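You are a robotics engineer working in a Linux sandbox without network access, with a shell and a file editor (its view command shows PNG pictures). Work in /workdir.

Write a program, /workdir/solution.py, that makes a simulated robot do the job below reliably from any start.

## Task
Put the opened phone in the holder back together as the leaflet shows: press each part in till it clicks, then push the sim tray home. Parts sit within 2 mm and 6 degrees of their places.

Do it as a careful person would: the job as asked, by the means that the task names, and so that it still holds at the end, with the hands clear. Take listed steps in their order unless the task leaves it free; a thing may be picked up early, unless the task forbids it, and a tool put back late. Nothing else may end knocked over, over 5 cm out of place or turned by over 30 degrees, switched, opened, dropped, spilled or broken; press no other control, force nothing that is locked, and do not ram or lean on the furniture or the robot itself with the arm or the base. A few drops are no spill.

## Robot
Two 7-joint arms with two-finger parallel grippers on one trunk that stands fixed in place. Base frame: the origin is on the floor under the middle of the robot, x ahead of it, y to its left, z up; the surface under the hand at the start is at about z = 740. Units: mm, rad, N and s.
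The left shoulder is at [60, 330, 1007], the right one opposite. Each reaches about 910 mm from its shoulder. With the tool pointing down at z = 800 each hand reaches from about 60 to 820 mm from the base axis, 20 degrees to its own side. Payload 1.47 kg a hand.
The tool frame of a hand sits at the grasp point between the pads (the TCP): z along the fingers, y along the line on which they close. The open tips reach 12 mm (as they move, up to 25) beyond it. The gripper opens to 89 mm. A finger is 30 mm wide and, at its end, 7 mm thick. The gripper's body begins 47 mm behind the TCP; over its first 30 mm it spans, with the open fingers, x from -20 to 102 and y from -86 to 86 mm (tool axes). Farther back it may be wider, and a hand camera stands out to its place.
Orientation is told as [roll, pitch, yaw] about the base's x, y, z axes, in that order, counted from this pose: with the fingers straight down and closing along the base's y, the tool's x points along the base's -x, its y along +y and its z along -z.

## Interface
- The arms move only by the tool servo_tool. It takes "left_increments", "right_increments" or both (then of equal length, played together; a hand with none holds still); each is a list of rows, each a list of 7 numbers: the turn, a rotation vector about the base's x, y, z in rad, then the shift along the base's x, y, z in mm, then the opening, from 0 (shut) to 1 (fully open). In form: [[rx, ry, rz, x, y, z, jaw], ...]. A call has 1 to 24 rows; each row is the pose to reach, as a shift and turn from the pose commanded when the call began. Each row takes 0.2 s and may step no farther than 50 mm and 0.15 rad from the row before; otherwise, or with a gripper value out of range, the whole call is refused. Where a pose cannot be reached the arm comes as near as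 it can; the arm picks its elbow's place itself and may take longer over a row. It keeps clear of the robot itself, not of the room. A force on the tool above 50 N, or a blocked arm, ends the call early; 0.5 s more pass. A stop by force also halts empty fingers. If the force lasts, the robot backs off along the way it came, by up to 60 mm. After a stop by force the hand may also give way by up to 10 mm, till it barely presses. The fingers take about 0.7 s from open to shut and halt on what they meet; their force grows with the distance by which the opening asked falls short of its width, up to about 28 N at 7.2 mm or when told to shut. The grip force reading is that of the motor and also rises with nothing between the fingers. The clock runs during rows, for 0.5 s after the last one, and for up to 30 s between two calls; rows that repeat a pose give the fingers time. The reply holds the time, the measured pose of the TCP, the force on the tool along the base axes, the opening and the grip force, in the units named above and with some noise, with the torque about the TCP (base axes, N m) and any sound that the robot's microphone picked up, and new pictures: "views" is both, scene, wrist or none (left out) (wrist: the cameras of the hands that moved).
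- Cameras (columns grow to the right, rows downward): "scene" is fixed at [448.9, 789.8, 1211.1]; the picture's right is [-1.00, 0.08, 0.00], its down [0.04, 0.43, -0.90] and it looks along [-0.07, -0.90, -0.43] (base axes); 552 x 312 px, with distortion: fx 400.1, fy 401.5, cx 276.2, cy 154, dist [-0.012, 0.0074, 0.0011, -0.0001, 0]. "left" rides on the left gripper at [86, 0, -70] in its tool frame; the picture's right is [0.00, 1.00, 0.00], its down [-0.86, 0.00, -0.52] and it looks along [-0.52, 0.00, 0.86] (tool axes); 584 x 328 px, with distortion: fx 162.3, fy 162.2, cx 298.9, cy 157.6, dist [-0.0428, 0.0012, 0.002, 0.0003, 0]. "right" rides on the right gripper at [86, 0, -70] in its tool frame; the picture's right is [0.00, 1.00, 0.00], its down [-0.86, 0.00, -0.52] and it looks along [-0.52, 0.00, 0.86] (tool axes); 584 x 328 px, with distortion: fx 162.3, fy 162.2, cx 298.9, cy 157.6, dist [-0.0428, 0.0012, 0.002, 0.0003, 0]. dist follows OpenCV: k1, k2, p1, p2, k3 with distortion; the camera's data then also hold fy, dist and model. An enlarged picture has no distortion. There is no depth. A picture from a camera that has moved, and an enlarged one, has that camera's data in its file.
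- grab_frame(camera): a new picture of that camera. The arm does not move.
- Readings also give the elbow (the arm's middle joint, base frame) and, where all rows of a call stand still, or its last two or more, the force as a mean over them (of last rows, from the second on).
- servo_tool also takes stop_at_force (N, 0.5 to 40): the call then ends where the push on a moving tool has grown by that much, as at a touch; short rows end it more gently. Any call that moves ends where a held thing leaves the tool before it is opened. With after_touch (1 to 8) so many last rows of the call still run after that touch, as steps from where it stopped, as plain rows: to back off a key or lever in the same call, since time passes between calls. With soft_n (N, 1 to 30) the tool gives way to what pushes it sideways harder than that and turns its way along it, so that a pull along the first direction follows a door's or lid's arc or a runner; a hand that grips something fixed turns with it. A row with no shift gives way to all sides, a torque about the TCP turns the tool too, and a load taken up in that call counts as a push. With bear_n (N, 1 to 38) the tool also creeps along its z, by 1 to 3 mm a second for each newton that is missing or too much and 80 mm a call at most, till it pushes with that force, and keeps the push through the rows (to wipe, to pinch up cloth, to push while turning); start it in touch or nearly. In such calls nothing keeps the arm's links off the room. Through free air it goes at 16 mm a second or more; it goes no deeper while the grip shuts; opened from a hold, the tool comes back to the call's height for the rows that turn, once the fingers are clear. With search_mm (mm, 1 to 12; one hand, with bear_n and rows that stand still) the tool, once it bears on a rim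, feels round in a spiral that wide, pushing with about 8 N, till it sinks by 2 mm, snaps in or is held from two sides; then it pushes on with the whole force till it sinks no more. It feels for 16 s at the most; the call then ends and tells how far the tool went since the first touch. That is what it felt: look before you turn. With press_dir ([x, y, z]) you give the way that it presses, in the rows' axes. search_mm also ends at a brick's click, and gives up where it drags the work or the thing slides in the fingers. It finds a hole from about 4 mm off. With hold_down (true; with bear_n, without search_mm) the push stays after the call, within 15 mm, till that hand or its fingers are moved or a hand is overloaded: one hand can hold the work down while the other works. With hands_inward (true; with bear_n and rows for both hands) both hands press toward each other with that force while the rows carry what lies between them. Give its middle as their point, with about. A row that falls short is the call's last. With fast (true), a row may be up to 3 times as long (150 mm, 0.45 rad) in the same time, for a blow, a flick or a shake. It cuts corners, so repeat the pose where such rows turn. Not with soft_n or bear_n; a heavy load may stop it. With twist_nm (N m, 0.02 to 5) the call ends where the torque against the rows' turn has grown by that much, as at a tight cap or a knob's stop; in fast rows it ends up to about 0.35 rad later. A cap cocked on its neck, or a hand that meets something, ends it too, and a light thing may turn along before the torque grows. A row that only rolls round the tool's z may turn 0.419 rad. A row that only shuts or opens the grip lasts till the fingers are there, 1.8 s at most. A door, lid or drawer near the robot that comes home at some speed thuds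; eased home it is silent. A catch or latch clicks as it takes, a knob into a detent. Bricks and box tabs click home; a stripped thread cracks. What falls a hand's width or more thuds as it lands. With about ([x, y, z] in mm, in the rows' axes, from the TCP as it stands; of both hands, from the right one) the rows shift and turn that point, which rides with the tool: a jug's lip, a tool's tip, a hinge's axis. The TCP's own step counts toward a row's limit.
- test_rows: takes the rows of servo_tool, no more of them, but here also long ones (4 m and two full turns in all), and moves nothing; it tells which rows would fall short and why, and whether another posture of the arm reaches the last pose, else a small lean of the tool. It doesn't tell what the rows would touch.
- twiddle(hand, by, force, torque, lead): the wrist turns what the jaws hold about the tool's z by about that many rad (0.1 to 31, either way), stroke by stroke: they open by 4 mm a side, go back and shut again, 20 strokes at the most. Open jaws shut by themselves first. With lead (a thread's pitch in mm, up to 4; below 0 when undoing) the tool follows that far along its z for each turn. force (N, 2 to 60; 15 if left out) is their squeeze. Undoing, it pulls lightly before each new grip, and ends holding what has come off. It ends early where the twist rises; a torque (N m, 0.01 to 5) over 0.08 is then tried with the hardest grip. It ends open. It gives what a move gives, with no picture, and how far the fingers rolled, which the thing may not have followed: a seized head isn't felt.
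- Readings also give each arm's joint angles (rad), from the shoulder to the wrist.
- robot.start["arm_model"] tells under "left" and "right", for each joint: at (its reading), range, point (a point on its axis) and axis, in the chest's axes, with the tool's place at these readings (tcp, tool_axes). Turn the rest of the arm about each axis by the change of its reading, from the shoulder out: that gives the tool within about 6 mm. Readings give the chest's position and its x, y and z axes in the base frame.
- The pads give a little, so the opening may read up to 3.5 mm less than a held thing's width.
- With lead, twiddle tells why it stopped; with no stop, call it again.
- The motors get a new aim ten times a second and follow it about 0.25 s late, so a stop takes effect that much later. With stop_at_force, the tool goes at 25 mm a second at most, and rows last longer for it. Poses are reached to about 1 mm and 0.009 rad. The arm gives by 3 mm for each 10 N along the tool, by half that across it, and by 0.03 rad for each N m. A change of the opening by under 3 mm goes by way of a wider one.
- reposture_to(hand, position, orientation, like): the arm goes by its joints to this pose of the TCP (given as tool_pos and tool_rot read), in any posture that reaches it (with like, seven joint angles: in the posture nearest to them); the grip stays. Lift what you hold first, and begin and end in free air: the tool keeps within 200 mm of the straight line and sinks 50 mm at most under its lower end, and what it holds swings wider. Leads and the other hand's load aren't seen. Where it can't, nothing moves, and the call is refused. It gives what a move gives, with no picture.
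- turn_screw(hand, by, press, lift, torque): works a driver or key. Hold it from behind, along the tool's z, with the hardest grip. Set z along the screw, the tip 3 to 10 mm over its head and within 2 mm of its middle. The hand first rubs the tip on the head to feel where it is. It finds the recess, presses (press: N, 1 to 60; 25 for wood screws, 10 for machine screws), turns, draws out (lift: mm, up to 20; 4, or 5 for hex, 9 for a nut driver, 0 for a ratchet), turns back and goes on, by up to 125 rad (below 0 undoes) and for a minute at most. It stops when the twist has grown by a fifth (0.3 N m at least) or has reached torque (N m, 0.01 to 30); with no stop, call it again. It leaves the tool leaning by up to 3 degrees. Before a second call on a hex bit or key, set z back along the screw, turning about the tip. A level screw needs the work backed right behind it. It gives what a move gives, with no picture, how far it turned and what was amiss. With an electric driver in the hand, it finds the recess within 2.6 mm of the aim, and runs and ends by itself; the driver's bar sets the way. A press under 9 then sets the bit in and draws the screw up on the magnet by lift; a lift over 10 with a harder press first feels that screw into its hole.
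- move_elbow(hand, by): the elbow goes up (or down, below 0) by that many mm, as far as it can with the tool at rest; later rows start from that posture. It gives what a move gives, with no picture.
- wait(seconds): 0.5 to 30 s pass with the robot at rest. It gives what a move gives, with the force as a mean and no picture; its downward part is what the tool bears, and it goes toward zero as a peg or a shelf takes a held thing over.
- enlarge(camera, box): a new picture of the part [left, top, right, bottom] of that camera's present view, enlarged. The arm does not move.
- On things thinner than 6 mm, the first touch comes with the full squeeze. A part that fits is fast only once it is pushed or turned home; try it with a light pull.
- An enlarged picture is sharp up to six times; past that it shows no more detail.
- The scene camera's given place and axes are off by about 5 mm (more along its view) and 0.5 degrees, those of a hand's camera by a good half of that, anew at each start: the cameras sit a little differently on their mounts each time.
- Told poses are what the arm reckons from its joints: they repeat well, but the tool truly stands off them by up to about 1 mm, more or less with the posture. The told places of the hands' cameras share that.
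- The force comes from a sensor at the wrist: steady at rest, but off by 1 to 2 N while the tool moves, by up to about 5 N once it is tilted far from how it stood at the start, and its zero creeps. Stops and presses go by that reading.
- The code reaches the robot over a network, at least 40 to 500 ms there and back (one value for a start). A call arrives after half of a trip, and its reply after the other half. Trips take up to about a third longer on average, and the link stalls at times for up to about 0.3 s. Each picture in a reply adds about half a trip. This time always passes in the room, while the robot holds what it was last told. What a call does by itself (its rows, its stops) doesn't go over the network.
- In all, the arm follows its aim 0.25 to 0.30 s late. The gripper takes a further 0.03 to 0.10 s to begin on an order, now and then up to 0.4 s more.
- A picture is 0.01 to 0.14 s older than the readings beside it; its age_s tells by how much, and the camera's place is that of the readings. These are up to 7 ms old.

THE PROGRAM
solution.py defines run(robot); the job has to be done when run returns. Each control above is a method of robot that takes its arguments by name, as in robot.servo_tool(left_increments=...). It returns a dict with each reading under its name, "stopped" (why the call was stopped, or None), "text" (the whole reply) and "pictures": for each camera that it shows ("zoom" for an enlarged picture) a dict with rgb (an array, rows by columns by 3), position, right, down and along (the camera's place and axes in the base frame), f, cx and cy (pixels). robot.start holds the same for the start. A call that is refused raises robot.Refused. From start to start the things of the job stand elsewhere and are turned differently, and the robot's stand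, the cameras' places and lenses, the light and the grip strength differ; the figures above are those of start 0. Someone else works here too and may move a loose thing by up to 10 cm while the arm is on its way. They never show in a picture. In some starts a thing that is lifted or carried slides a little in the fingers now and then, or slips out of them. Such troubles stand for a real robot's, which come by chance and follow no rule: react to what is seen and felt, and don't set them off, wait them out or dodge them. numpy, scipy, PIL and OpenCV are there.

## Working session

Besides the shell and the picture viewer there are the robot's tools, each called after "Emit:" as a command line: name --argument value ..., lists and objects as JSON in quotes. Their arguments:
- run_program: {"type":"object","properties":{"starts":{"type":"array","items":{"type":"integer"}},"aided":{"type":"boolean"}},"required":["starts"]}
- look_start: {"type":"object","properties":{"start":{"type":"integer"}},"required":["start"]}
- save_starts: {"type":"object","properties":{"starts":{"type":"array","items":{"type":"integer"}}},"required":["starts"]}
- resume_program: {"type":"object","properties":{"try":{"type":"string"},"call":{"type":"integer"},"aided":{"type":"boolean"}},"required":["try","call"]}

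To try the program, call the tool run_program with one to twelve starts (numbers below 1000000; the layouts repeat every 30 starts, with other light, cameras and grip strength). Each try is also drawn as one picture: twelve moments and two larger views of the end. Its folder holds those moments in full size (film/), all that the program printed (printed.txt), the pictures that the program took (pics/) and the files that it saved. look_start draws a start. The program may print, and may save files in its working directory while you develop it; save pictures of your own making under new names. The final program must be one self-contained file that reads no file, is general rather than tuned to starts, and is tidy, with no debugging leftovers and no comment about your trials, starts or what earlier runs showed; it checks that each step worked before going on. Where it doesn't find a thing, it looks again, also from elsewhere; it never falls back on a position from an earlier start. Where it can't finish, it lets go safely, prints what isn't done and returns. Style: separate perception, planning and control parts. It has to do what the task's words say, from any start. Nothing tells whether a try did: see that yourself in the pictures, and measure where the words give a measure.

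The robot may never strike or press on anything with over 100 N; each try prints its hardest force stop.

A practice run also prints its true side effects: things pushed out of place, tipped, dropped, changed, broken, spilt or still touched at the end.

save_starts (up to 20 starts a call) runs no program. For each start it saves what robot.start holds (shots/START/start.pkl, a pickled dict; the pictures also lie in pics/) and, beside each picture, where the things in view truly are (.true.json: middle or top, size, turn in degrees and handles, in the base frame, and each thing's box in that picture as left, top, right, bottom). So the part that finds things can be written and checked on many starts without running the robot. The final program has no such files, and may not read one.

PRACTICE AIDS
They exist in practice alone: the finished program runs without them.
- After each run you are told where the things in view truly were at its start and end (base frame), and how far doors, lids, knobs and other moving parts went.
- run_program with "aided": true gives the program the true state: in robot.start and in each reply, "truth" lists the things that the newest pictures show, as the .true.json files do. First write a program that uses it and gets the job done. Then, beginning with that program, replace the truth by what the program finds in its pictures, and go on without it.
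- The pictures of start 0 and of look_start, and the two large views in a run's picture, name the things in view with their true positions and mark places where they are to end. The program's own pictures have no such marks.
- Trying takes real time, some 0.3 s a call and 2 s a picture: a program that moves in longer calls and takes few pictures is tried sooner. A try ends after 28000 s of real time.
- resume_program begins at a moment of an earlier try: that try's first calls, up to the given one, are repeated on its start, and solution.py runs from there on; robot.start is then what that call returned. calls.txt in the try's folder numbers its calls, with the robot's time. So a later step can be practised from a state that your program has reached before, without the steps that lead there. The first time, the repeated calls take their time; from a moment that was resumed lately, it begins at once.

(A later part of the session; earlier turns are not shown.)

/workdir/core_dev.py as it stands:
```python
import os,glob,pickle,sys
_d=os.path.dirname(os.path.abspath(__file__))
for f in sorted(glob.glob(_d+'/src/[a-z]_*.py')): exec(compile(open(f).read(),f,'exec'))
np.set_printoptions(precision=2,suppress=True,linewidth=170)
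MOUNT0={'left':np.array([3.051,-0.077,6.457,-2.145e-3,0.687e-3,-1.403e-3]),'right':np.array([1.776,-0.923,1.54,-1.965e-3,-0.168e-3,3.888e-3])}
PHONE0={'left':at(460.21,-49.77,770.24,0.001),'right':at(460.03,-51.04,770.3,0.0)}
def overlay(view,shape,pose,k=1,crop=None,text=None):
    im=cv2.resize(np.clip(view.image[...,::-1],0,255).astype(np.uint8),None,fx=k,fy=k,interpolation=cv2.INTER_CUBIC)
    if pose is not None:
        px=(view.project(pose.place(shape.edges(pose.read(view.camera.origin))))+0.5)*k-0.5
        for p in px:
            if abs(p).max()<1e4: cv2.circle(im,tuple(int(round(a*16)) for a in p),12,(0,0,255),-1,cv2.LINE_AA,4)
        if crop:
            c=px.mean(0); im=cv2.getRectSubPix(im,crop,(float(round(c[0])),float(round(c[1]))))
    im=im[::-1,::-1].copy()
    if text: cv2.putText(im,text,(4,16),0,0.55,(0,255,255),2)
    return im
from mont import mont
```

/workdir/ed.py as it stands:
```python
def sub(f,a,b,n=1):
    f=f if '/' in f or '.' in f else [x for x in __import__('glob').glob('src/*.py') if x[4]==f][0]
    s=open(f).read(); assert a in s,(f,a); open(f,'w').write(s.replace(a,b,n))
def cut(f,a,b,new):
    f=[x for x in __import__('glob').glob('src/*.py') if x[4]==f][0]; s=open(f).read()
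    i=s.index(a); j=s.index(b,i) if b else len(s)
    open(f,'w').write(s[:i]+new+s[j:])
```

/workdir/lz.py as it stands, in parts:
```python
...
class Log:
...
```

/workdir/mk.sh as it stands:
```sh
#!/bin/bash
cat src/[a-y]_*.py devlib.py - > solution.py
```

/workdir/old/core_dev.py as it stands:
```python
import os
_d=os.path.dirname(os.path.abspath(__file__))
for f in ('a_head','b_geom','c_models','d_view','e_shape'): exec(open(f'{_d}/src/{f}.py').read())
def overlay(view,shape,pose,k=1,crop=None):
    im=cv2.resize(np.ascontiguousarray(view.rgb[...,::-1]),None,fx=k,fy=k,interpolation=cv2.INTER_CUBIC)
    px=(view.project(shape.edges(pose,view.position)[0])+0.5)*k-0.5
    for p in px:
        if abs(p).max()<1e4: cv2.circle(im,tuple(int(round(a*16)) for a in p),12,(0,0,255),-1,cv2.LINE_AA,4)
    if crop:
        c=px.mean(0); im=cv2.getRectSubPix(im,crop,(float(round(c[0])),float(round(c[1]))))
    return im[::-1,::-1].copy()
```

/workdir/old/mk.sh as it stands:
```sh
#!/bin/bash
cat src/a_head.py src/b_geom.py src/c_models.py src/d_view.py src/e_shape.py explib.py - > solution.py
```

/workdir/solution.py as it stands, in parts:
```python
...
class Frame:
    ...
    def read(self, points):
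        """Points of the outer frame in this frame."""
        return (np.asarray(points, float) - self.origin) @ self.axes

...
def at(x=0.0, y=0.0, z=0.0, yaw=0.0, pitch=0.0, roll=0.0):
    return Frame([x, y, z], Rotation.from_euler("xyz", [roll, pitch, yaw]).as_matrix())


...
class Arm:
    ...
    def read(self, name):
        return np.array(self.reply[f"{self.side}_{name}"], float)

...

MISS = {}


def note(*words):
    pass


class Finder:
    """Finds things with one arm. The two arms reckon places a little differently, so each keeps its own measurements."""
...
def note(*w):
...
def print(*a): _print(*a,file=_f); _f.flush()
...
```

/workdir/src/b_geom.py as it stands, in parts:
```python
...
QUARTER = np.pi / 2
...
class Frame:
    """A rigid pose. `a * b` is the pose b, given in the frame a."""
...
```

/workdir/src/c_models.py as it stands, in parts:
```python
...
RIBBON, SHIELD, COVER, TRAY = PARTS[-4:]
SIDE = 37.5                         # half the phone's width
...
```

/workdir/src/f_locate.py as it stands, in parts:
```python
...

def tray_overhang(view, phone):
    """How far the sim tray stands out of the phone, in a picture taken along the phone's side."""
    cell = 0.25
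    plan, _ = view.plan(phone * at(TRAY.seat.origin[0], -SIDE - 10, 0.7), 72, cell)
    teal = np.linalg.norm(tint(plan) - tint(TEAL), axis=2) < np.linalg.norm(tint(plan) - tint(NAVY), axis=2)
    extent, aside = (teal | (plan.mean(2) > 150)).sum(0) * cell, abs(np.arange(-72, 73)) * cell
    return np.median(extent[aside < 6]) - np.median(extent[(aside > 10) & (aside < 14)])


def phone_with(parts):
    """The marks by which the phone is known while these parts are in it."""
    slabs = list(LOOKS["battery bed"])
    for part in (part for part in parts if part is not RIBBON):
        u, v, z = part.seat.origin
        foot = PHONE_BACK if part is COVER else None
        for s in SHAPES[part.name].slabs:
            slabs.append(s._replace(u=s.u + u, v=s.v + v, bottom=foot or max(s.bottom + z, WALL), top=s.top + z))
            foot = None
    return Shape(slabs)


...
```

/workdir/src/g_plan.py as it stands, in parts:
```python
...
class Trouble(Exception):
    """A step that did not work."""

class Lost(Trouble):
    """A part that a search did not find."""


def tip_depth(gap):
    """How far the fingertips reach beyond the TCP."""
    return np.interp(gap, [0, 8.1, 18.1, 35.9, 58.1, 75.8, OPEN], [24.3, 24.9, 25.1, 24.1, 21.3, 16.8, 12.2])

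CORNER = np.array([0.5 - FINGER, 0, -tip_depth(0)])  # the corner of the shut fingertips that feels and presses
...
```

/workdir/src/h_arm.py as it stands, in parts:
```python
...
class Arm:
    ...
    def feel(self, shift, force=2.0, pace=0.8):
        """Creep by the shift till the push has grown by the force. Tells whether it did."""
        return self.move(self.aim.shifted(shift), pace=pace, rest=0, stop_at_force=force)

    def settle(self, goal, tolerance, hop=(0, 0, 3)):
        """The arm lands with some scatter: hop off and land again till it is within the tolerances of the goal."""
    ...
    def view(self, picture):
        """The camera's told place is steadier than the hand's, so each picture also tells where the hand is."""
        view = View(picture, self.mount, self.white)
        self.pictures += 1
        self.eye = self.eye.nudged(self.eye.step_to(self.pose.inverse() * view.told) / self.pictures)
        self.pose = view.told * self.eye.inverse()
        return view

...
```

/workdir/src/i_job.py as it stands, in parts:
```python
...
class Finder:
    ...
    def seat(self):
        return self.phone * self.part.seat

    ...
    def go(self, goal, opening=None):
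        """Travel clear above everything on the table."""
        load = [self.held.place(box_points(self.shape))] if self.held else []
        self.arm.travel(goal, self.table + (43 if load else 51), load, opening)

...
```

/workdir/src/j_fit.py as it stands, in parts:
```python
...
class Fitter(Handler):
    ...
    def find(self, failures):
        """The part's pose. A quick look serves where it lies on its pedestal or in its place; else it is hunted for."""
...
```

```bash
cd /workdir; cat src/j_fit.py src/k_run.py devlib.py
```

```text
# ---------------------------------------------------------------------------------------------------------------------
# The job: handling the parts
# ---------------------------------------------------------------------------------------------------------------------

SQUEEZE = {"battery": 3.5, "cover": 4}
ATTEMPTS = 14


class Handler(Finder):
    """Grips, carries, lays down, draws along and presses the part."""

    def reach_for(self, pose, grip):
        """Lower the open fingers round the part, after a last look at it. Gives its pose."""
        arm, part = self.arm, self.part
        up = np.cross(np.cross((pose * grip.hand).axes[:, 1], [0, 0, 1]), (pose * grip.hand).axes[:, 1])
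        rise = 16 - min(part.hold[2] + 3, 0) + self.shape.radius * np.sin(pose.tilt)
        self.go((pose * grip.hand).shifted(rise * up), grip.width + 14)
        view = arm.look(at(*pose.origin), self.shape.radius + 5)
        match = locate(view, part.name, pose, 4, 0.05 if part.symmetry else 0, (1, 1, 0.02, 1e-3, 1e-3, 0.05))
        note("before grip", part.name, match, view, pose)
        if match.score > 0.6 - 0.12 * (not grip.slack) and match.colour > 0.45:
            pose = match.pose
        elif not grip.slack:
            raise Trouble("it is no longer where it was")
        hand = pose * grip.hand
        if arm.move(hand.shifted(up * (grip.slack and grip.slack + 2)), pace=3.5, opening=grip.width + 7, stop_at_force=3):
            raise Trouble("the fingers met something on their way down")
        if grip.slack:
            arm.feel(hand.origin - arm.aim.origin)
            note("* pinch short by", (arm.pose.origin - hand.origin) @ up, "slack", grip.slack)
        else:
            arm.settle(hand, (0.6, 0.6, 0.5))
        return pose

    def lift(self, grip, held):
        arm = self.arm
        note("grip", arm.gap, arm.read("grip_force"), round(np.degrees(grip.hand.tilt)))
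        self.held = held
        arm.move(*(arm.aim.raised(up) for up in (4, 8, 20)), pace=12, rest=0)
        if not arm.holds(grip.width):
            raise Trouble("it did not stay in the fingers")

    def pick(self, pose, grip):
        pose = self.reach_for(pose, grip)
        self.arm.ease_fingers(grip.width - SQUEEZE.get(self.part.name, 2.5) * (1.4 if grip.slack else 1))
        held = self.arm.pose.inverse() * pose
        held.origin[1] = grip.hand.inverse().origin[1]
        self.lift(grip, held)

    def release(self):
        arm = self.arm
        self.held = None
        arm.ease_fingers(arm.gap + 5)
        arm.move(arm.aim.raised(4), arm.aim.raised(30), pace=16)

    def approach(self, hand):
        """Carry the part to a hand pose in the phone's frame, and measure the phone from there or from a little aside."""
        for aside in (0, 30, 60, 90, 120):
            stand = hand.shifted([0, aside * self.reach.outward, aside / 4])
            marks = self.marks_in_sight(stand, stand * self.held, self.arm.gap)
            if marks and self.reach.allows(self.phone * stand):
                self.go(self.phone * stand)
                if self.refresh_phone(marks):
                    break
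        if not self.arm.is_at(self.phone * hand, 6):
            self.go(self.phone * hand)

    def set_down(self, grip, place):
        """Line the held part up over a place, lower it till it or the fingers touch, and let it go."""
        arm = self.arm
        self.see_in_hand(grip)
        now = arm.pose * self.held
        over = at(*place.origin[:2], now.origin[2] - 3, place.yaw)
        hand = over * self.held.inverse()
        if now.tilt < 0.06 or not self.reach.allows(hand, hand.raised(-10)):
            hand = over * now.levelled().inverse() * arm.pose
        arm.move(hand, pace=4, stop_at_force=4)
        aim = hand
        for _ in range(4):
            touched = arm.feel([0, 0, place.origin[2] - (arm.pose * self.held).origin[2] - 3], 1.5)
            miss = (arm.pose.origin - hand.origin) * [1, 1, 0]
            note("down", touched, miss, (arm.pose * self.held).origin[2] - place.origin[2])
            if not arm.holds(grip.width):
                raise Trouble("it left the fingers")
            if np.linalg.norm(miss) < 0.4:
                break
            aim = aim.shifted(-0.3 * miss)
            arm.move(Frame([*aim.origin[:2], arm.pose.origin[2] + 3], hand.axes), pace=4)
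        if grip.slack:
            arm.move(arm.aim.raised(0.7))
        self.release()

    def lay_down(self):
        """Put the held part down on the mat, as nearly right side up as the hand can turn it."""
        arm = self.arm
        hand, place = plan_laying(self.reach, self.relief(), self.mat, self.part, arm.pose, self.held, arm.gap)
        note("* lay down", place, np.degrees(place.tilt), np.degrees((hand * self.held).tilt), "hand", hand, np.degrees(hand.tilt))
        self.go(hand.raised(18))
        arm.move(hand.raised(7), pace=4, stop_at_force=4)
        arm.feel([0, 0, -12], 1.5)
        note("* touched", arm.pose.origin - hand.origin, arm.gap)
        self.whereabouts = place
        self.release()

    def drag(self, spot, motion):
        """Put a fingertip on a spot of a part that lies in the phone, and draw the part along by a level motion."""
        arm = self.arm
        self.touch(spot, 4.5)
        pressed = arm.aim.raised(-1.4)
        arm.move(pressed, motion * pressed, pace=1.5, stop_at_force=15)
        note("* dragged", (motion * pressed).origin - pressed.origin, arm.read("wrist_force"))
        arm.move(arm.aim.raised(3), arm.aim.raised(14), pace=11, rest=0)

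    def shove(self, hand, shift):
        """Lower the shut fingers to just above the ground at that pose, and push what lies before them by the shift."""
        arm = self.arm
        self.go(hand.raised(20), 0)
        if arm.move(hand.raised(3), pace=4, stop_at_force=4):
            raise Trouble("the fingers met something on their way down")
        start = arm.aim.raised(0.5) if arm.feel([0, 0, -4]) else hand.raised(0.7)
        stuck = arm.move(start, start.shifted(shift), pace=4, stop_at_force=8) and arm.is_at(start, 12)
        note("* shoved", shift, arm.pose.origin - start.origin, arm.read("wrist_force"))
        back = arm.aim.shifted(-5 * shift / np.linalg.norm(shift))
        arm.move(back, back.raised(12), pace=8, rest=0)
        if stuck:
            raise Trouble("it is stuck")

    def press(self, part):
        """Press on a part in the phone, harder each time, till it clicks."""
        arm, owed = self.arm, self.progress.owed
        crown = (self.phone * part.seat).place(part.crown)
        height = self.touch(crown + [0, 0, 1], 4, 3)
        note("press", 3, height - crown[2], self.progress.owed)
        for force in (5, 9, 15):
            if self.progress.owed < max(owed, 1):
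                break
            arm.feel([0, 0, -3 - 0.7 * force], force)
            note("press", force, arm.pose.place(CORNER)[2] - crown[2], self.progress.owed)
        arm.move(arm.aim.raised(12), pace=6, rest=0)

    def let_go(self):
        """After a mishap, empty the hand where that does no harm."""
        arm = self.arm
        if self.held and arm.grips:
            with suppress(Trouble):
                self.lay_down()
        if self.held and arm.grips:
            arm.feel([0, 0, self.table - arm.pose.origin[2]], 2, 4)
        if self.held:
            self.whereabouts, self.held = arm.pose.levelled(), None
        arm.move(arm.aim.raised(2), opening=arm.gap + 5, rest=3)


class Fitter(Handler):
    """Brings one part after another home, whatever happens to it on the way."""

    def fit(self, part):
        self.part, self.whereabouts, failures, losses = part, None, 0, 0
        self.progress.owed, self.progress.pops = int(part is not TRAY), 0
        for _ in range(ATTEMPTS):
            try:
                if self.advance(self.find(failures), failures):
                    self.progress.fitted.append(part)
                    return
                failures = 0
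            except Trouble as trouble:
                note("RETRY", trouble)
                reason, failures, losses = trouble, failures + 1, losses + isinstance(trouble, Lost)
                if losses == 2:
                    raise
                self.let_go()
        raise Trouble(reason if failures else "it does not come to lie as it should")

    def find(self, failures):
        """The part's pose. A quick look serves where it lies on its pedestal or in its place; else it is hunted for."""
        part, last, pose = self.part, self.whereabouts, None
        if last is None or failures % 3 != 2 and lies_at(part, last, self.mat * part.rest, 3, 0.08):
            pose = self.find_on_mat()
            if pose:
                self.overviews[PARTS.index(part)] = self.overlook()[1]
                note("overview", part.name, self.overviews[PARTS.index(part)])
        elif failures % 3 != 2 and part is not TRAY and np.hypot(*(last.origin - self.seat.origin)[:2]) < 1:
            pose = self.find_in_phone(last.yaw)
        elif not failures and abs(last.tilt - QUARTER) < 0.1:
            pose = self.confirm(self.shape, last)
        self.whereabouts = pose or self.hunt((last or self.mat * part.rest).origin)
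        return self.whereabouts

    def advance(self, pose, failures):
        """Take the next step with the part at that pose, another one after each failure. Tells whether it is home."""
        part = self.part
        if part is not TRAY and lies_at(part, pose, self.seat, 6, 0.35) and failures % 3 != 2:
            return self.bed_in(pose, 0.6 if failures else 1.5)
        rest = self.mat * part.rest
        if lies_at(part, pose, rest, 5, 0.08) and abs(pose.origin[2] - rest.origin[2]) < 3 and failures % 3 != 2:
            pose = rest * offset(part, pose, rest)
            if part is TRAY:
                return self.fit_tray(pose)
            plans = [(plan_grip(self.reach, part, pose, self.seat), self.seat)]
        else:
            plans = plan_pinches(self.reach, self.relief(), part, pose, rest if part is TRAY else self.seat)
        if not plans or failures % 5 == 4:
            shoves = plan_shoves(self.reach, self.relief(), part, pose)
            if shoves:
                self.shove(*shoves[failures % len(shoves)])
            elif np.all(abs(self.phone.read(pose.origin)) < (80, 38, 14)):
                inward = (self.phone.origin - pose.origin)[:2]
                self.drag(pose.place(box_points(self.shape, 0)).max(0), at(*12 * inward / np.hypot(*inward)))
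            else:
                raise Trouble("the fingers cannot get at it")
            return False
        grip, place = plans[max(failures - 1, 0) % len(plans)]
        if grip.slack:
            note("* pinch", len(plans), np.degrees((pose * grip.hand).tilt), pose * grip.hand, "to", place)
        self.pick(pose, grip)
        self.deliver(grip, place)
        return False

    def deliver(self, grip, place):
        """Take the held part to its place in the phone, or the sim tray to its pedestal, or lay it down."""
        if place is None:
            self.lay_down()
        elif self.part is TRAY:
            self.go((place * grip.hand).raised(14))
            self.set_down(grip, place)
            self.whereabouts = None
        else:
            seat = self.phone.inverse() * place
            self.approach((seat * grip.hand).raised(14))
            self.set_down(grip, self.phone * seat * at(*MISS.pop(self.part.name, ())))
            self.whereabouts = self.phone * seat

    def bed_in(self, pose, tolerance):
        """Draw a part that lies over its place into it, and press it. Tells whether it is home."""
        part = self.part
        for _ in range(3):
            local = offset(part, pose, self.seat).levelled()
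            self.whereabouts, now = at(*self.seat.origin, pose.yaw - local.yaw), self.seat * local
            if self.progress.owed <= 0 or max(np.hypot(*local.origin[:2]), abs(local.yaw) * self.shape.radius) < tolerance:
                break
            self.drag(now.place(part.crown), self.seat.raised(local.origin[2]) * now.inverse())
            pose = self.find_in_phone(self.whereabouts.yaw)
            if pose is None:
                raise Trouble("it has gone astray")
        self.press(part)
        self.refasten()
        if self.progress.owed > 0:
            raise Trouble("it does not click")
        return True

    def refasten(self):
        """Press again what has been heard to spring out."""
        for part in [COVER] if self.part is TRAY else reversed(self.progress.fitted):
            if self.progress.pops and self.progress.owed > 0:
                self.press(part)

    # --- the sim tray

    def see_tray(self, guess, sag):
        view = self.arm.look(guess, 18)
        match = locate(view, TRAY.name, guess, 4, 0, (2, 2, sag, 0.1, 0.2, 0.05))
        note("tray", TRAY.name, match, view, guess)
        if match.score < 0.5:
            raise Trouble("it is not to be seen between the fingers")
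        return view, match.pose

    def grip_tray(self, pose, grip):
        """Grip the tray again and again till it stays flat, and lift it.

        Gives how far off the camera is when it judges the tray's distance by its size.
        """
        arm = self.arm
        pose = self.reach_for(pose, grip)
        for _ in range(4):
            arm.ease_fingers(grip.width - 2.5)
            view, seen = self.see_tray(pose, 3)
            if seen.tilt < 0.05:
                flat = view.slide(seen, pose.origin[2])
                bias = (flat.origin - seen.origin) @ arm.pose.axes
                self.lift(grip, arm.pose.inverse() * flat)
                return bias
            arm.ease_fingers(grip.width + 5)
        raise Trouble("it tips over in the fingers")

    def feel_cover(self, grip):
        """The height of the phone's floor, by a touch on the cover with the tips that reach below the held tray."""
        arm = self.arm
        tips = [[x, 0, -tip_depth(grip.width)] for x in (-FINGER, FINGER)]
        hand = self.phone * at(TRAY.seat.origin[0]) * grip.hand
        hand = hand.raised(self.phone.origin[2] + COVER_TOP - hand.place(tips)[:, 2].min())
        self.go(hand.raised(9))
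        arm.move(hand.raised(4), pace=4, stop_at_force=4)
        if not arm.feel([0, 0, -8]):
            raise Trouble("the fingers did not feel the cover")
        return arm.pose.place(tips)[:, 2].min() - COVER_TOP

    def slide_in(self, grip, bias):
        """Feed the held tray into its slot till the fingers are nearly at the phone. Gives its pose there."""
        def feed(distance, force):
            arm.feel(distance * inward, force)
            note("slot", mouth.read((arm.pose * self.held).origin), arm.read("wrist_force"))
            return mouth.read((arm.pose * self.held).origin)[1]

        arm = self.arm
        floor = self.feel_cover(grip)
        self.approach(MOUTH * at(0, -8) * self.held.inverse())
        note("floor felt - seen", floor - self.phone.origin[2])
        self.phone = at(*self.phone.origin[:2], floor, self.phone.yaw)
        seen = self.see_tray(arm.pose * self.held.shifted(-bias), 1)[1]
        self.held = (arm.pose.inverse() * seen).shifted(bias)
        mouth, inward = self.phone * MOUTH, self.phone.axes[:, 1]
        for height in (0, 0.4, -0.4, 0.8, -0.8, 1.2, -1.2, 1.7, -1.7):
            hand = mouth * at(0, -4, height) * self.held.inverse()
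            arm.move(hand, pace=4)
            arm.settle(hand, (0.35, 1, 0.2), hop=-3 * inward)
            depth = feed(11, 1.5)
            for _ in range(2):
                if 1.2 < depth < 5:  # caught on the edge of the floor inside
                    arm.move(arm.aim.shifted(-0.7 * inward).raised(0.35))
                    depth = feed(5, 3)
            if depth > 5 and feed(13.5 - depth, 3) > 10:
                return arm.pose * self.held
            arm.move(arm.aim.shifted(-(mouth.read((arm.pose * self.held).origin)[1] + 4) * inward), pace=3)
            if not arm.holds(grip.width):
                raise Trouble("it left the fingers")
        raise Trouble("it does not enter its slot")

    def push_tray(self, height, lean, force):
        """Push on the end of the tray, lightly: a hard push at the phone's side would spring the cover."""
        arm, inward = self.arm, self.phone.axes[:, 1]
        self.go(self.phone * at(TRAY.seat.origin[0], -SIDE - 24, height, -QUARTER, max(lean, 0.3)) * at(*-CORNER), 0)
        arm.feel(27 * inward, force, 1.2)
        note("pushed", -SIDE - self.phone.read(arm.pose.place(CORNER))[1], self.phone.read(arm.pose.place(CORNER))[2] - height)
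        arm.move(arm.aim.shifted(-20 * inward), pace=8)

    def see_overhang(self):
        slot = self.phone * at(TRAY.seat.origin[0], -SIDE - 8)
        self.face(slot.origin, 55)
        view = self.arm.look(slot, 24)
        note("* overhang", "-", view, tray_overhang(view, self.phone), dict(phone=(self.phone.origin, self.phone.axes)))
        return tray_overhang(view, self.phone)

    def fit_tray(self, pose):
        arm = self.arm
        grip = plan_grip(self.reach, TRAY, pose, self.phone * MOUTH * at(0, 15))
        tray = self.slide_in(grip, self.grip_tray(pose, grip))
        height, self.held, self.whereabouts = self.phone.read(tray.origin)[2] - 0.3, None, tray
        arm.ease_fingers(grip.width + 8)
        arm.move(*(arm.aim.shifted(-back * self.phone.axes[:, 1]) for back in (6, 20)), pace=8)
        if self.see_overhang() < 6:
            raise Trouble("it did not stay in its slot")
        for force, lower in ((3, 0), (3, 0.7), (4, 0), (6, 0.7), (9, 0)):
            self.refasten()
            self.push_tray(height - lower, grip.hand.tilt, force)
            if self.see_overhang() < 0.8 and self.progress.owed <= 0:
                return True
        raise Trouble("it does not go home")


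def assemble(hands):
    for hand in hands.values():
        with suppress(Trouble):
            hand.arm.unwind(hand.rest)
    working = None
    for side, part in [(side, None) for side in hands] + [(part.side, part) for part in PARTS]:
        if working and working is not hands[side]:
            working.park()
        working = hands[side]
        if part:
            working.fit(part)
        else:
            working.measure_phone()


def run(robot):
    progress = Progress()
    hands = {side: Fitter(robot, side, progress) for side in ("right", "left")}
    try:
        assemble(hands)
        print("The phone is back together.")
    except Trouble as trouble:
        undone = [part.name for part in PARTS if part not in progress.fitted]
        print(f"Stopped at the {undone[0]}: {trouble}. Not done: {', '.join(undone)}.")
    for hand in hands.values():
        with suppress(Trouble):
            hand.let_go()
            hand.park()
import pickle
np.set_printoptions(precision=2,suppress=True,linewidth=170)
LOG=[]
def note(*w):
    out=[]; view=[x for x in w if isinstance(x,View)]; m=[x for x in w if isinstance(x,Match)]; fr=[x for x in w if isinstance(x,Frame)]
    for x in w:
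        if isinstance(x,Match):
            d=fr[0].step_to(x.pose)*[1,1,1,57.3,57.3,57.3] if fr else np.r_[x.pose.origin,np.degrees(x.pose.yaw)]
            out.append('%s s%.2f c%.2f'%(np.round(d,1),x.score,x.colour))
        elif isinstance(x,Frame):
            if not m: out.append(str(np.r_[x.origin,np.degrees(x.yaw)]))
        elif isinstance(x,(View,dict)): pass
        elif isinstance(x,(float,np.floating)): out.append('%.2f'%x)
        else: out.append(str(x))
    if view:
        v=view[0]; fz=lambda f:(f.origin,f.axes)
        LOG.append(dict(tag=w[0],name=w[1],img=np.clip(v.image,0,255).astype(np.uint8),camera=fz(v.camera),focal=v.focal,centre=v.centre,dist=v.dist,pose=fz(m[0].pose) if m else None,guess=fz(fr[0]) if fr else None))
        LOG[-1].update(*[x for x in w if isinstance(x,dict)])
        with open('log.pkl','ab') as f: pickle.dump(LOG[-1],f)
        out.append('#%d'%(len(LOG)-1))
    print(*out)
RES=[]; _print=print; _f=open('notes.txt','w')
def print(*a): _print(*a,file=_f); _f.flush()
def summary(): _print('FAILED',[r for r in RES if 'True' not in r])
TRUE={'main board':'green main board','large camera':'large silver camera','small camera':'small gold camera','earpiece':'black earpiece','vibration motor':'motor','charging board':'blue charging board','loudspeaker':'grey loudspeaker','battery':'silver phone battery','ribbon':'orange ribbon link','shield':'black board shield','cover':'teal back cover','sim tray':'loaded sim tray'}
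def truth_of(h,part):
    r=h.arm.robot.grab_frame(camera=h.arm.side)
    return [{k:t[k] for k in ('centre','yaw','tilt','foot_top_z','size')} for t in r.get('truth',[]) if TRUE[part.name] in t['name']]
import time as _time
_T0=_time.time(); LIMIT=900
class TimeUp(BaseException): pass
_order=Arm.order
def _guarded(s,*a,**k):
    if _time.time()-_T0>LIMIT: raise TimeUp
    return _order(s,*a,**k)
Arm.order=_guarded
```

```bash
cd /workdir; cat > final.py <<'EOF'
"""Builds solution.py from src/ without the development notes."""
import ast, glob, re
text = "".join(open(f).read() for f in sorted(glob.glob("src/[a-y]_*.py")))
text = text.replace(' * at(*MISS.pop(self.part.name, ()))', '')
text = text.replace('MISS = {}\n\n\ndef note(*words):\n    pass\n\n\n', '\n')
tree, lines, drop = ast.parse(text), text.split("\n"), set()
def is_note(n): return isinstance(n, ast.Expr) and isinstance(n.value, ast.Call) and getattr(n.value.func, "id", "") == "note"
for n in ast.walk(tree):
    if is_note(n) or isinstance(n, ast.If) and not n.orelse and all(map(is_note, n.body)):
        drop |= set(range(n.lineno - 1, n.end_lineno))
text = "\n".join(l for i, l in enumerate(lines) if i not in drop)
text = re.sub(r"\n{4,}", "\n\n\n", text)
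ast.parse(text)
assert "note(" not in text and "MISS" not in text
open("solution.py", "w").write(text)
print(len(text.split("\n")), "lines; long:", [i + 1 for i, l in enumerate(text.split("\n")) if len(l) > 120])
EOF
python final.py; python -m pyflakes solution.py 2>&1 | head; (cat tail_t.py; echo "ONLY=['cover','sim tray']; LIMIT=420; ATTEMPTS=5") | ./mk.sh; cat dg.sh; cat st.py
```

```text
1645 lines; long: [312, 313, 446, 465, 467, 495, 525, 767, 773, 847, 865, 880, 957, 966, 1059, 1244, 1271, 1301, 1330, 1501]
python3.13: No module named pyflakes
# digest: dg.sh RUNPREFIX [maxlines] [extra exclude]
for d in runs/$1*; do echo "## $d"; grep -av "^inspect\|^felt\|^before\|^suspect\|^hunt\|^confirm\|^approach\|^\* both\|^grip\|pinch short\|^down\|^in hand\|^survey\|^phone\|on purpose\|^press\|^tray\|^slot\|^floor${3:+\\|$3}" $d/notes.txt | sed 's/  */ /g; s/\[ /[/g; s/; the commanded pose is now the measured one//; s/.foot_top.*//; s/\(\.[0-9]\)[0-9]/\1/g' | uniq -c | sed 's/^ *1 //' | cut -c1-125 | head -${2:-40}; done
import sys,glob,re,os
# compact per-run digest of notes: st.py RUNPREFIX [max lines per run]
for d in sorted(glob.glob(f'runs/{sys.argv[1]}*')):
    print('##',d[5:]); part=''; n=0
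    for l in open(d+'/notes.txt'):
        l=l.strip()
        if l.startswith('====='): part=l[6:].rsplit(' ',1)[0]; continue
        m=re.search(r'\[([^\]]*)\] s([\d.]+) c([\d.]+)',l); show=False
        if m:
            v=[float(x) for x in m[1].split()]; s,c=float(m[2]),float(m[3])
            show=(s<.55 or c<.5 and not l.startswith('in hand')) and not (l.startswith('approach') and s>.5)
            if l.startswith('in phone'): show|=max(abs(v[0]),abs(v[1]))>1.3 or abs(v[5])>2.5 and 'motor' not in l or max(abs(v[3]),abs(v[4]))>5
            if l.startswith('in hand'): show|=max(map(abs,v[:3]))>2 or abs(v[5])>4
            if l.startswith('approach'):
                show|=max(map(abs,v[:3]))>1.8
                j=re.findall(r'\[([^\]]*)\]',l)[1].split(); show|=float(j[1])<0.1 or abs(float(j[0]))>2
            if l.startswith(('inspect','before')): show|=max(map(abs,v[:2]))>4
        if l.startswith(('TROUBLE','RETRY','*')) or l.startswith('!') and l!='! heard: snap' or l.startswith('press') and not l.startswith(('press 3','press 5')): show=True
        if l.startswith('pushed'): show=abs(float(l.split()[1]))>.6
        if show:
            n+=1
            if n<=int((sys.argv+[8])[2]): print('  ',part[:9],'|',re.sub(r' +',' ',l).replace('; the commanded pose is now the measured one','')[:230 if l[0]=='*' else 120])
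```

Emit:
run_program --starts '[6,19]' --aided true

```text
start 6: the program ran to its end; ended at 210 s after 114 calls; force stops 0; side effects: none; picture: runs/039_start6/film.png
truly, at the start (base frame, mm): loaded sim tray middle [417.0, -297.0, 755.0], turned -58.0 degrees; green main board middle [640.0, 216.0, 755.0], turned -86.0 degrees; large silver camera middle [645.0, 146.0, 757.0], turned -86.0 degrees; small gold camera middle [650.0, 92.0, 756.0], turned -86.0 degrees; black earpiece middle [590.0, 87.0, 756.0], turned -86.0 degrees; blue charging board middle [520.0, 207.0, 756.0], turned -86.0 degrees; grey loudspeaker middle [526.0, 137.0, 756.0], turned -86.0 degrees; silver phone battery middle [543.0, -223.0, 756.0], turned -58.0 degrees; orange ribbon link middle [582.0, 192.0, 754.0], turned 4.0 degrees; black board shield middle [468.0, -270.0, 755.0], turned -58.0 degrees; teal back cover middle [557.0, -356.0, 759.0], turned -58.0 degrees; opened teal phone middle [510.0, -50.0, 772.0], turned -90.0 degrees; blue large parts mat middle [530.0, -312.0, 750.0], turned -58.0 degrees; blue small parts mat middle [584.0, 157.0, 747.0], turned -86.0 degrees
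truly, at the end (base frame, mm): loaded sim tray middle [558.0, -73.0, 771.0], turned -90.0 degrees; green main board middle [640.0, 216.0, 755.0], turned -86.0 degrees; small gold camera middle [650.0, 92.0, 756.0], turned -86.0 degrees; black earpiece middle [590.0, 87.0, 756.0], turned -86.0 degrees; blue charging board middle [520.0, 207.0, 756.0], turned -86.0 degrees; grey loudspeaker middle [526.0, 137.0, 756.0], turned -86.0 degrees; silver phone battery middle [543.0, -223.0, 756.0], turned -58.0 degrees; orange ribbon link middle [582.0, 192.0, 754.0], turned 4.0 degrees; black board shield middle [468.0, -270.0, 755.0], turned -58.0 degrees; teal back cover middle [510.0, -50.0, 775.0], turned -90.0 degrees; blue large parts mat middle [530.0, -312.0, 750.0], turned -58.0 degrees; blue small parts mat middle [584.0, 157.0, 747.0], turned -86.0 degrees; opened teal phone middle [510.0, -50.0, 772.0], turned -90.0 degrees
FAILED []
real 110 s

start 19: the program ran to its end; ended at 572 s after 212 calls; force stops 0; side effects: none; picture: runs/039_start19/film.png
truly, at the start (base frame, mm): loaded sim tray middle [571.0, -195.0, 755.0], turned -93.0 degrees; green main board middle [641.0, 262.0, 755.0], turned -70.0 degrees; large silver camera middle [664.0, 196.0, 757.0], turned -70.0 degrees; small gold camera middle [683.0, 145.0, 756.0], turned -70.0 degrees; blue charging board middle [528.0, 222.0, 756.0], turned -70.0 degrees; grey loudspeaker middle [551.0, 156.0, 756.0], turned -70.0 degrees; silver phone battery middle [717.0, -208.0, 756.0], turned -93.0 degrees; orange ribbon link middle [591.0, 223.0, 754.0], turned 20.0 degrees; black board shield middle [629.0, -203.0, 755.0], turned -93.0 degrees; teal back cover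 middle [652.0, -324.0, 759.0], turned -93.0 degrees; blue small parts mat middle [603.0, 190.0, 747.0], turned -70.0 degrees; opened teal phone middle [660.0, 0.0, 772.0], turned -90.0 degrees
truly, at the end (base frame, mm): loaded sim tray middle [707.0, -23.0, 771.0], turned -90.0 degrees; green main board middle [641.0, 262.0, 755.0], turned -70.0 degrees; large silver camera middle [664.0, 196.0, 757.0], turned -70.0 degrees; small gold camera middle [683.0, 145.0, 756.0], turned -70.0 degrees; black earpiece middle [626.0, 124.0, 756.0], turned -70.0 degrees; round vibration motor middle [570.0, 104.0, 756.0], turned -70.0 degrees; blue charging board middle [528.0, 222.0, 756.0], turned -70.0 degrees; grey loudspeaker middle [551.0, 156.0, 756.0], turned -70.0 degrees; silver phone battery middle [717.0, -208.0, 756.0], turned -93.0 degrees; orange ribbon link middle [591.0, 223.0, 754.0], turned 20.0 degrees; black board shield middle [629.0, -203.0, 755.0], turned -93.0 degrees; teal back cover middle [660.0, 1.0, 775.0], turned -90.0 degrees; blue large parts mat middle [655.0, -272.0, 750.0], turned -93.0 degrees; opened teal phone middle [660.0, 1.0, 772.0], turned -90.0 degrees; blue small parts mat middle [603.0, 190.0, 747.0], turned -70.0 degrees; phone leaflet middle [985.0, -25.0, 873.0], turned -95.0 degrees
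FAILED ['TIME UP']
real 420 s
```

```bash
cd /workdir; for d in runs/039*; do echo "## $d"; cut -c1-170 $d/notes.txt | sed 's/  */ /g' | head -90; done
```

```text
## runs/039_start19
survey phone [652.5 -1.4 770.2 -0.3] s0.68 c0.90
phone [659.67 0.19 770.31 0.07] [ 0.07 -0.15 -2.61 -3.33 0.48 -0.58] 1.00
===== cover 43/22s
survey right mat [ 653.4 -270.5 740.1 -3.4] s0.99 c0.68
inspect cover [ 1. -1.9 -0.8 -0. 0. 0.2] s0.92 c0.95 #0
felt 17.46 seen 16.40
overview cover #1
before grip cover [-0. -0.3 -0. -0. -0. 0.1] s0.77 c0.97 #2
grip 74.80 14.1 0
approach cover [ 0.2 -0.8 0.8 0. -0. 0.1] s1.00 c1.00 [0.38 0.81 0.06] #3
in hand cover [ 0.1 -0.3 -0.3 -1.2 -0.2 -0. ] s0.92 c0.91 #4
down True [ 0.09 -0.13 -0. ] 2.37
in phone cover [-0.9 0.4 -0.7 -0.1 0.5 -0. ] s0.94 c0.87 #5
press 3 0.38 1
 ! heard: snap
press 5 -0.62 0
===== sim tray 116/62s
inspect sim tray [-0.3 -0. 0.2 -0. -0. 0.3] s0.98 c1.00 #6
felt 13.31 seen 13.90
overview sim tray #7
before grip sim tray [ 0. -0. 0. 0. -0. -0.] s0.99 c1.00 #8
tray sim tray [-0. 0.4 0.5 0.5 -0.7 0.2] s0.90 c1.00 #9
grip 14.80 7.5 0
approach sim tray [-0.1 0.6 -1.4 0.1 -0. -0. ] s0.94 c0.91 [0.21 1.06 0.31] #10
floor felt - seen 0.54
tray sim tray [ 0.1 -0. -0. -0. 0.3 -0.2] s0.92 c1.00 #11
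slot [-0.23 2.01 -0.16] [-0.5 -0.1 0.5]
slot [-0.6 6.31 0.14] [ 0.6 -0.3 0.2]
slot [-0.61 14.21 0.24] [ 0. -0.4 0.1]
* overhang - 14.88 #12
pushed 10.84 1.16
* overhang - 14.88 #13
pushed -0.73 0.24
* overhang - 2.62 #14
pushed -0.33 0.65
* overhang - 2.75 #15
pushed -0.40 -0.50
* overhang - 1.88 #16
pushed -0.45 0.06
* overhang - 2.38 #17
RETRY it does not go home
hunt sim tray #18
mat [-0.5 -0.7 -0. 0. 0. 0.1] s1.00 c0.77
blot 0.37 [ 700.03 -197.14 749.12]
suspect sim tray [ 694.6 -205.9 754.7 -94.6] s0.59 c0.12 25.02 #19
suspect sim tray [ 693.7 -185.5 761. -93.2] s0.66 c0.00 0.00 #20
suspect sim tray [ 699.2 -207.2 754.9 87.7] s0.51 c0.12 0.00 #21
suspect sim tray [ 690.9 -185.6 759.4 96.6] s0.65 c0.00 33.01 #22
suspect sim tray [ 700.9 -194.6 758. 88.5] s0.51 c0.12 0.00 #23
suspect sim tray [ 695.6 -185.7 761.4 -84.4] s0.68 c0.00 24.71 #24
suspect sim tray [ 708.5 -40.3 774.6 -102.9] s0.48 c0.65 57.43 #25
suspect sim tray [711.2 -48.8 786.7 -90.1] s0.77 c0.92 0.00 #26
confirm sim tray [ 4.6 -7.3 -10.7 -1.3 -28.8 -0.1] s0.40 c0.00 #27
suspect sim tray [714.4 -34.1 783.4 -94.1] s0.32 c0.78 24.48 #28
suspect sim tray [722.6 -42. 765.9 43.3] s0.57 c0.65 62.40 #29
suspect sim tray [699.7 -37.1 783.2 109.8] s0.50 c0.72 120.66 #30
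suspect sim tray [713.3 -45.3 774.6 -90. ] s0.60 c0.37 0.00 #31
suspect sim tray [ 564.9 -201.3 759.8 -2.3] s0.22 c0.69 0.00 #32
suspect sim tray [ 564. -195.1 760.8 -90.5] s0.54 c0.92 29.44 #33
suspect sim tray [ 574. -182.9 771.8 -82.4] s0.36 c0.63 32.16 #34
suspect sim tray [ 572.4 -197.3 751. 168.9] s0.72 c0.99 30.21 #35
confirm sim tray [ -2. -0.9 -14. 28.6 3.2 4.1] s0.49 c1.00 #36
suspect sim tray [ 573.8 -184.8 744.2 168.9] s0.31 c0.72 83.29 #37
suspect sim tray [ 568.5 -191.1 745.9 -76.6] s0.60 c1.00 87.71 #38
hunt sim tray #39
blot 1.50 [ 629.98 -200.54 749.12]
blot 1.48 [651.44 22.25 749.12]
suspect sim tray [ 616.7 -192.4 749.6 88.8] s0.45 c0.68 120.63 #40
suspect sim tray [ 623.9 -188.7 761.2 -93.4] s0.49 c0.00 0.00 #41
suspect sim tray [ 653.1 36.5 779.4 -124.5] s0.57 c0.85 84.01 #42
suspect sim tray [653.5 43.9 793.6 -90. ] s0.66 c0.96 13.36 #43
suspect sim tray [662.7 42.2 794.9 -75.7] s0.32 c0.75 28.96 #44
suspect sim tray [646.1 23.6 747.4 61.6] s0.64 c1.00 119.16 #45
suspect sim tray [668.7 36.1 782.5 -2.2] s0.21 c0.82 13.13 #46
suspect sim tray [647.6 33. 782.7 124.3] s0.64 c1.00 61.35 #47
hunt sim tray #48
blot 1.50 [ 630.5 -203.59 749.12]
blot 1.50 [642.09 9.23 749.12]
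suspect sim tray [641.7 11.8 789.4 -11.1] s0.18 c0.72 125.43 #49
suspect sim tray [ 640.8 8.8 779.5 -171.9] s0.21 c1.00 0.00 #50
* TRUTH [{'centre': [707.0, -23.0, 771.0], 'yaw': -90.0, 'tilt': 0, 'foot_top_z': [770.0, 771.0], 'size': [27.0, 15.0, 1.0]}] [706.76 -36.91 770.61]
RETRY it is nowhere to be seen
hunt sim tray #51
mat [-0.4 -0.1 -0. 0. 0. 0.1] s1.00 c0.77
blot 0.47 [ 695.78 -196.08 749.12]
suspect sim tray [ 690.8 -193.4 757.2 -93.4] s0.54 c0.16 0.00 #52
suspect sim tray [ 693.8 -185.3 761.1 -93.3] s0.65 c0.00 0.00 #53
suspect sim tray [ 694.9 -211.6 742.1 95.1] s0.57 c0.12 25.21 #54
suspect sim tray [ 685.5 -192.8 743. -85.2] s0.69 c0.00 27.58 #55
suspect sim tray [ 689.3 -204.3 755.5 -93.8] s0.54 c0.19 0.00 #56
## runs/039_start6
survey phone [512. -53.1 770.2 -0.3] s0.80 c0.95
phone [511.24 -50.12 770.23 -0. ] [ 2.25 -2.41 0.89 -2.94 -0.16 -2.08] 1.00
===== cover 42/22s
survey right mat [ 529.8 -310.6 740. -148.4] s0.99 c0.77
inspect cover [-0.1 -1.5 -0.3 -0. -0. 0.1] s0.94 c0.98 #0
felt 17.26 seen 16.92
overview cover #1
before grip cover [ 0.2 -0. -0. 0. -0. -0. ] s0.91 c0.96 #2
grip 74.80 10.5 0
approach cover [ 0.5 -0.1 0.7 0. 0. 0.1] s1.00 c1.00 [0.23 0.33 0.23] #3
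in hand cover [ 0.3 0.2 -0.2 -0.7 -0.1 0.1] s0.94 c0.92 #4
down True [-0.46 -0.16 -0. ] 1.50
down True [ 1.14 -0.06 -0. ] 1.80
down True [-1.06 0.14 -0. ] 0.20
down True [-0.96 0.04 -0. ] 0.30
in phone cover [-0.6 0.2 -0.9 -0.1 0.1 -0.1] s1.00 c0.90 #5
 ! heard: snap
press 3 -0.31 0
===== sim tray 119/64s
inspect sim tray [-0. -0.2 0.3 0. -0. 0.2] s0.94 c1.00 #6
felt 13.25 seen 13.87
overview sim tray #7
before grip sim tray [-0.1 0.2 0. -0. 0. -0.3] s0.98 c1.00 #8
tray sim tray [0.7 0.3 0.9 0.1 0.4 0.3] s0.94 c1.00 #9
grip 14.70 6.9 0
approach sim tray [-0.2 0.2 -1.5 0.1 0. -0.1] s0.96 c0.92 [-0.04 0.51 0.46] #10
floor felt - seen 0.41
tray sim tray [-0. 0.2 0.2 0.3 -0.1 -0.1] s0.94 c1.00 #11
slot [-0.39 3.53 -0.27] [-0.6 -0.3 -0.4]
slot [-0.35 6.99 0.29] [-2.6 -1.2 -1.5]
slot [-0.45 14.19 0.59] [-2.6 -1.1 -0.5]
* overhang - 11.38 #12
pushed -0.01 0.35
* overhang - 0.00 #13
The phone is back together.
```

```bash
cd /workdir; cat lz.py; python lz.py 039_start19 3 0.9 12 13 14 15 16 17; cp pics/a.png pics/a1.png; python lz.py 039_start6 2 0.9 12 13; cp pics/a.png pics/a2.png
```

```text
# lazy log access: L=Log('032_start0'); L[i] -> entry with view ; L.show(idx,cols,scale)
from core_dev import *
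class Log:
    def __init__(s,run):
        d=sorted(glob.glob(f'runs/{run}') or glob.glob(f'runs/{run}*'))[-1]; s.f=open(d+'/log.pkl','rb'); ix=d+'/log.idx'
        if os.path.exists(ix): s.ix=pickle.load(open(ix,'rb')); return
        s.ix=[]
        while 1:
            p=s.f.tell()
            try: e=pickle.load(s.f)
            except EOFError: break
            s.ix.append((p,e['tag'],e['name']))
        pickle.dump(s.ix,open(ix,'wb'))
    def __getitem__(s,i):
        s.f.seek(s.ix[i][0]); e=pickle.load(s.f); o,a=e['camera']
        e['view']=View(dict(rgb=e['img'],position=o,right=a[:,0],down=a[:,1],along=a[:,2],f=e['focal'][0],fy=e['focal'][1],cx=e['centre'][0],cy=e['centre'][1],dist=e['dist']))
        for k in ('pose','guess'): e[k]=e[k] and Frame(*e[k])
        return e
    def show(s,idx,cols=3,scale=.6,fit=False):
        ims=[]
        for i in idx:
            e=s[i]; sh=SHAPES.get(e['name']); sh=sh.underside() if e.get('under') else sh
            ims.append(overlay(e['view'],sh,e['pose'] if fit and 'shown' not in e else None,text=f"{i} {e['tag']} {e['name']}"))
        mont(ims,cols,'pics/a.png',scale=scale)
if __name__=='__main__': Log(sys.argv[1]).show([int(a) for a in sys.argv[4:] if a!='f'],int(sys.argv[2]),float(sys.argv[3]),'f' in sys.argv)
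```

View /workdir/pics/a1.png

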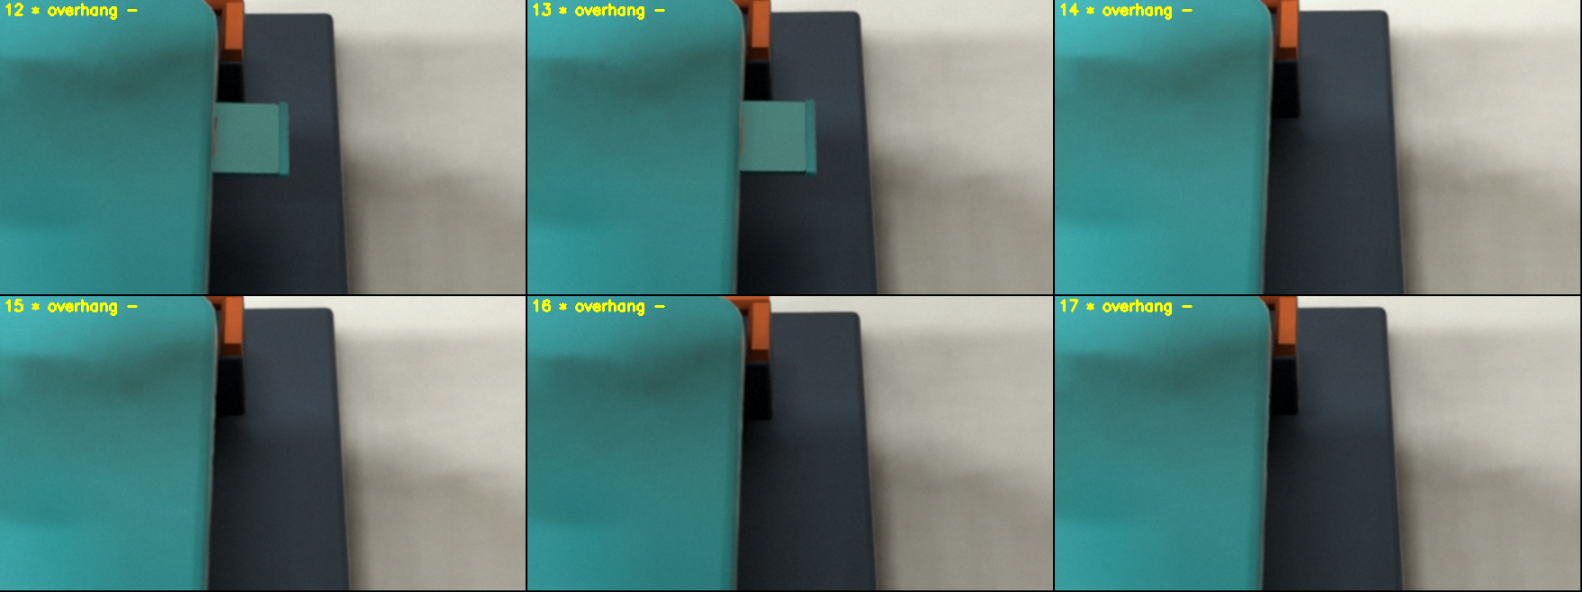

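View /workdir/pics/a2.png

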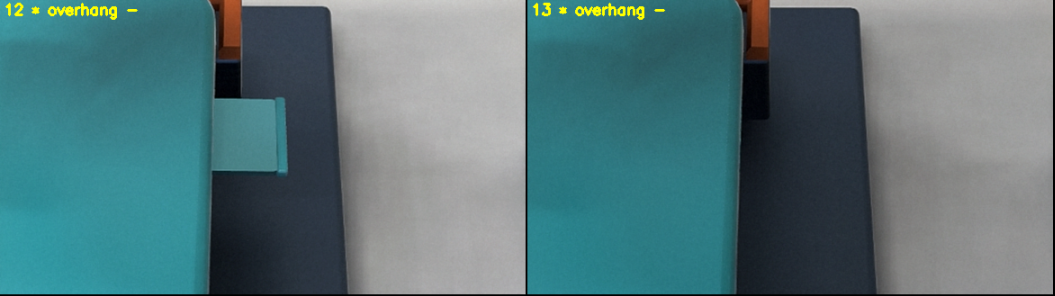

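```bash
cd /workdir; cat ed.py; cat > /tmp/e1.py <<'EOF'
from ed import *
cut('f','def tray_overhang','def phone_with','''def tray_overhang(view, phone):
    """How far the sim tray stands out of the phone, over the dark foot of the holder."""
    count, cell = 72, 0.25
    plan, _ = view.plan(phone * at(TRAY.seat.origin[0], -SIDE - 10, 0.7, np.pi), count, cell)
    green, aside = plan[..., 1], abs(np.arange(-count, count + 1)) * cell
    tray, beside = aside < 6, (aside > 10) & (aside < 14)
    dark = np.median(green[count - 20:count + 20, beside])
    extent = np.cumprod(green > 0.65 * dark + 0.35 * np.median(green[:12]), axis=0).sum(0) * cell
    return np.median(extent[tray]) - np.median(extent[beside])


''')
sub('g','''class Lost(Trouble):
    """A part that a search did not find."""
''','''class Lost(Trouble):
    """A part that a search did not find."""


class Jammed(Trouble):
    """A step that another attempt would not mend."""
''')
sub('j','if losses == 2:','if losses == 2 or isinstance(trouble, Jammed):')
sub('j','raise Trouble("it does not go home")','raise Jammed("it does not go home")')
sub('j','''        self.go(self.phone * at(TRAY.seat.origin[0], -SIDE - 24, height, -QUARTER, max(lean, 0.3)) * at(*-CORNER), 0)
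        arm.feel(27 * inward, force, 1.2)
''','''        hand = self.phone * at(TRAY.seat.origin[0], -SIDE - 22, height, -QUARTER, max(lean, 0.3)) * at(*-CORNER)
        self.go(hand, 0)
        arm.settle(hand, (2, 2, 0.3), hop=-3 * inward)
        arm.feel(25 * inward, force, 1.2)
''')
EOF
PYTHONPATH=. python /tmp/e1.py; cat > /tmp/o.py <<'EOF'
from lz import *
for run,idx in (('039_start19',range(12,18)),('039_start6',(12,13))):
    L=Log(run)
    for i in idx:
        e=L[i]; print(run,i,tray_overhang(e['view'],Frame(*e['phone'])))
EOF
PYTHONPATH=. python /tmp/o.py
```

```text
def sub(f,a,b,n=1):
    f=f if '/' in f or '.' in f else [x for x in __import__('glob').glob('src/*.py') if x[4]==f][0]
    s=open(f).read(); assert a in s,(f,a); open(f,'w').write(s.replace(a,b,n))
def cut(f,a,b,new):
    f=[x for x in __import__('glob').glob('src/*.py') if x[4]==f][0]; s=open(f).read()
    i=s.index(a); j=s.index(b,i) if b else len(s)
    open(f,'w').write(s[:i]+new+s[j:])Traceback (most recent call last):
  File "/tmp/o.py", line 1, in <module>
    from lz import *
  File "/workdir/lz.py", line 2, in <module>
    from core_dev import *
  File "/workdir/core_dev.py", line 3, in <module>
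    for f in sorted(glob.glob(_d+'/src/[a-z]_*.py')): exec(compile(open(f).read(),f,'exec'))
                                                      ~~~~^^^^^^^^^^^^^^^^^^^^^^^^^^^^^^^^^^
  File "/workdir/src/a_head.py", line 12, in <module>
    import cv2
ModuleNotFoundError: No module named 'cv2'
```

```bash
cd /workdir; echo $PYTHONPATH; cp /tmp/o.py o_tmp.py; python o_tmp.py; grep -n "Jammed" src/*.py
```

```text
039_start19 12 13.25
039_start19 13 13.25
039_start19 14 0.0
039_start19 15 0.0
039_start19 16 0.0
039_start19 17 0.0
039_start6 12 12.75
039_start6 13 0.0
src/g_plan.py:27:class Jammed(Trouble):
src/j_fit.py:171:                if losses == 2 or isinstance(trouble, Jammed):
src/j_fit.py:361:        raise Jammed("it does not go home")
```

```bash
cd /workdir; rm o_tmp.py; (cat tail_t.py; echo "FLIP=['small camera','vibration motor','loudspeaker']; ONLY=['main board']+FLIP; LIMIT=900; ATTEMPTS=8") | ./mk.sh
```

```text
(no output)
```

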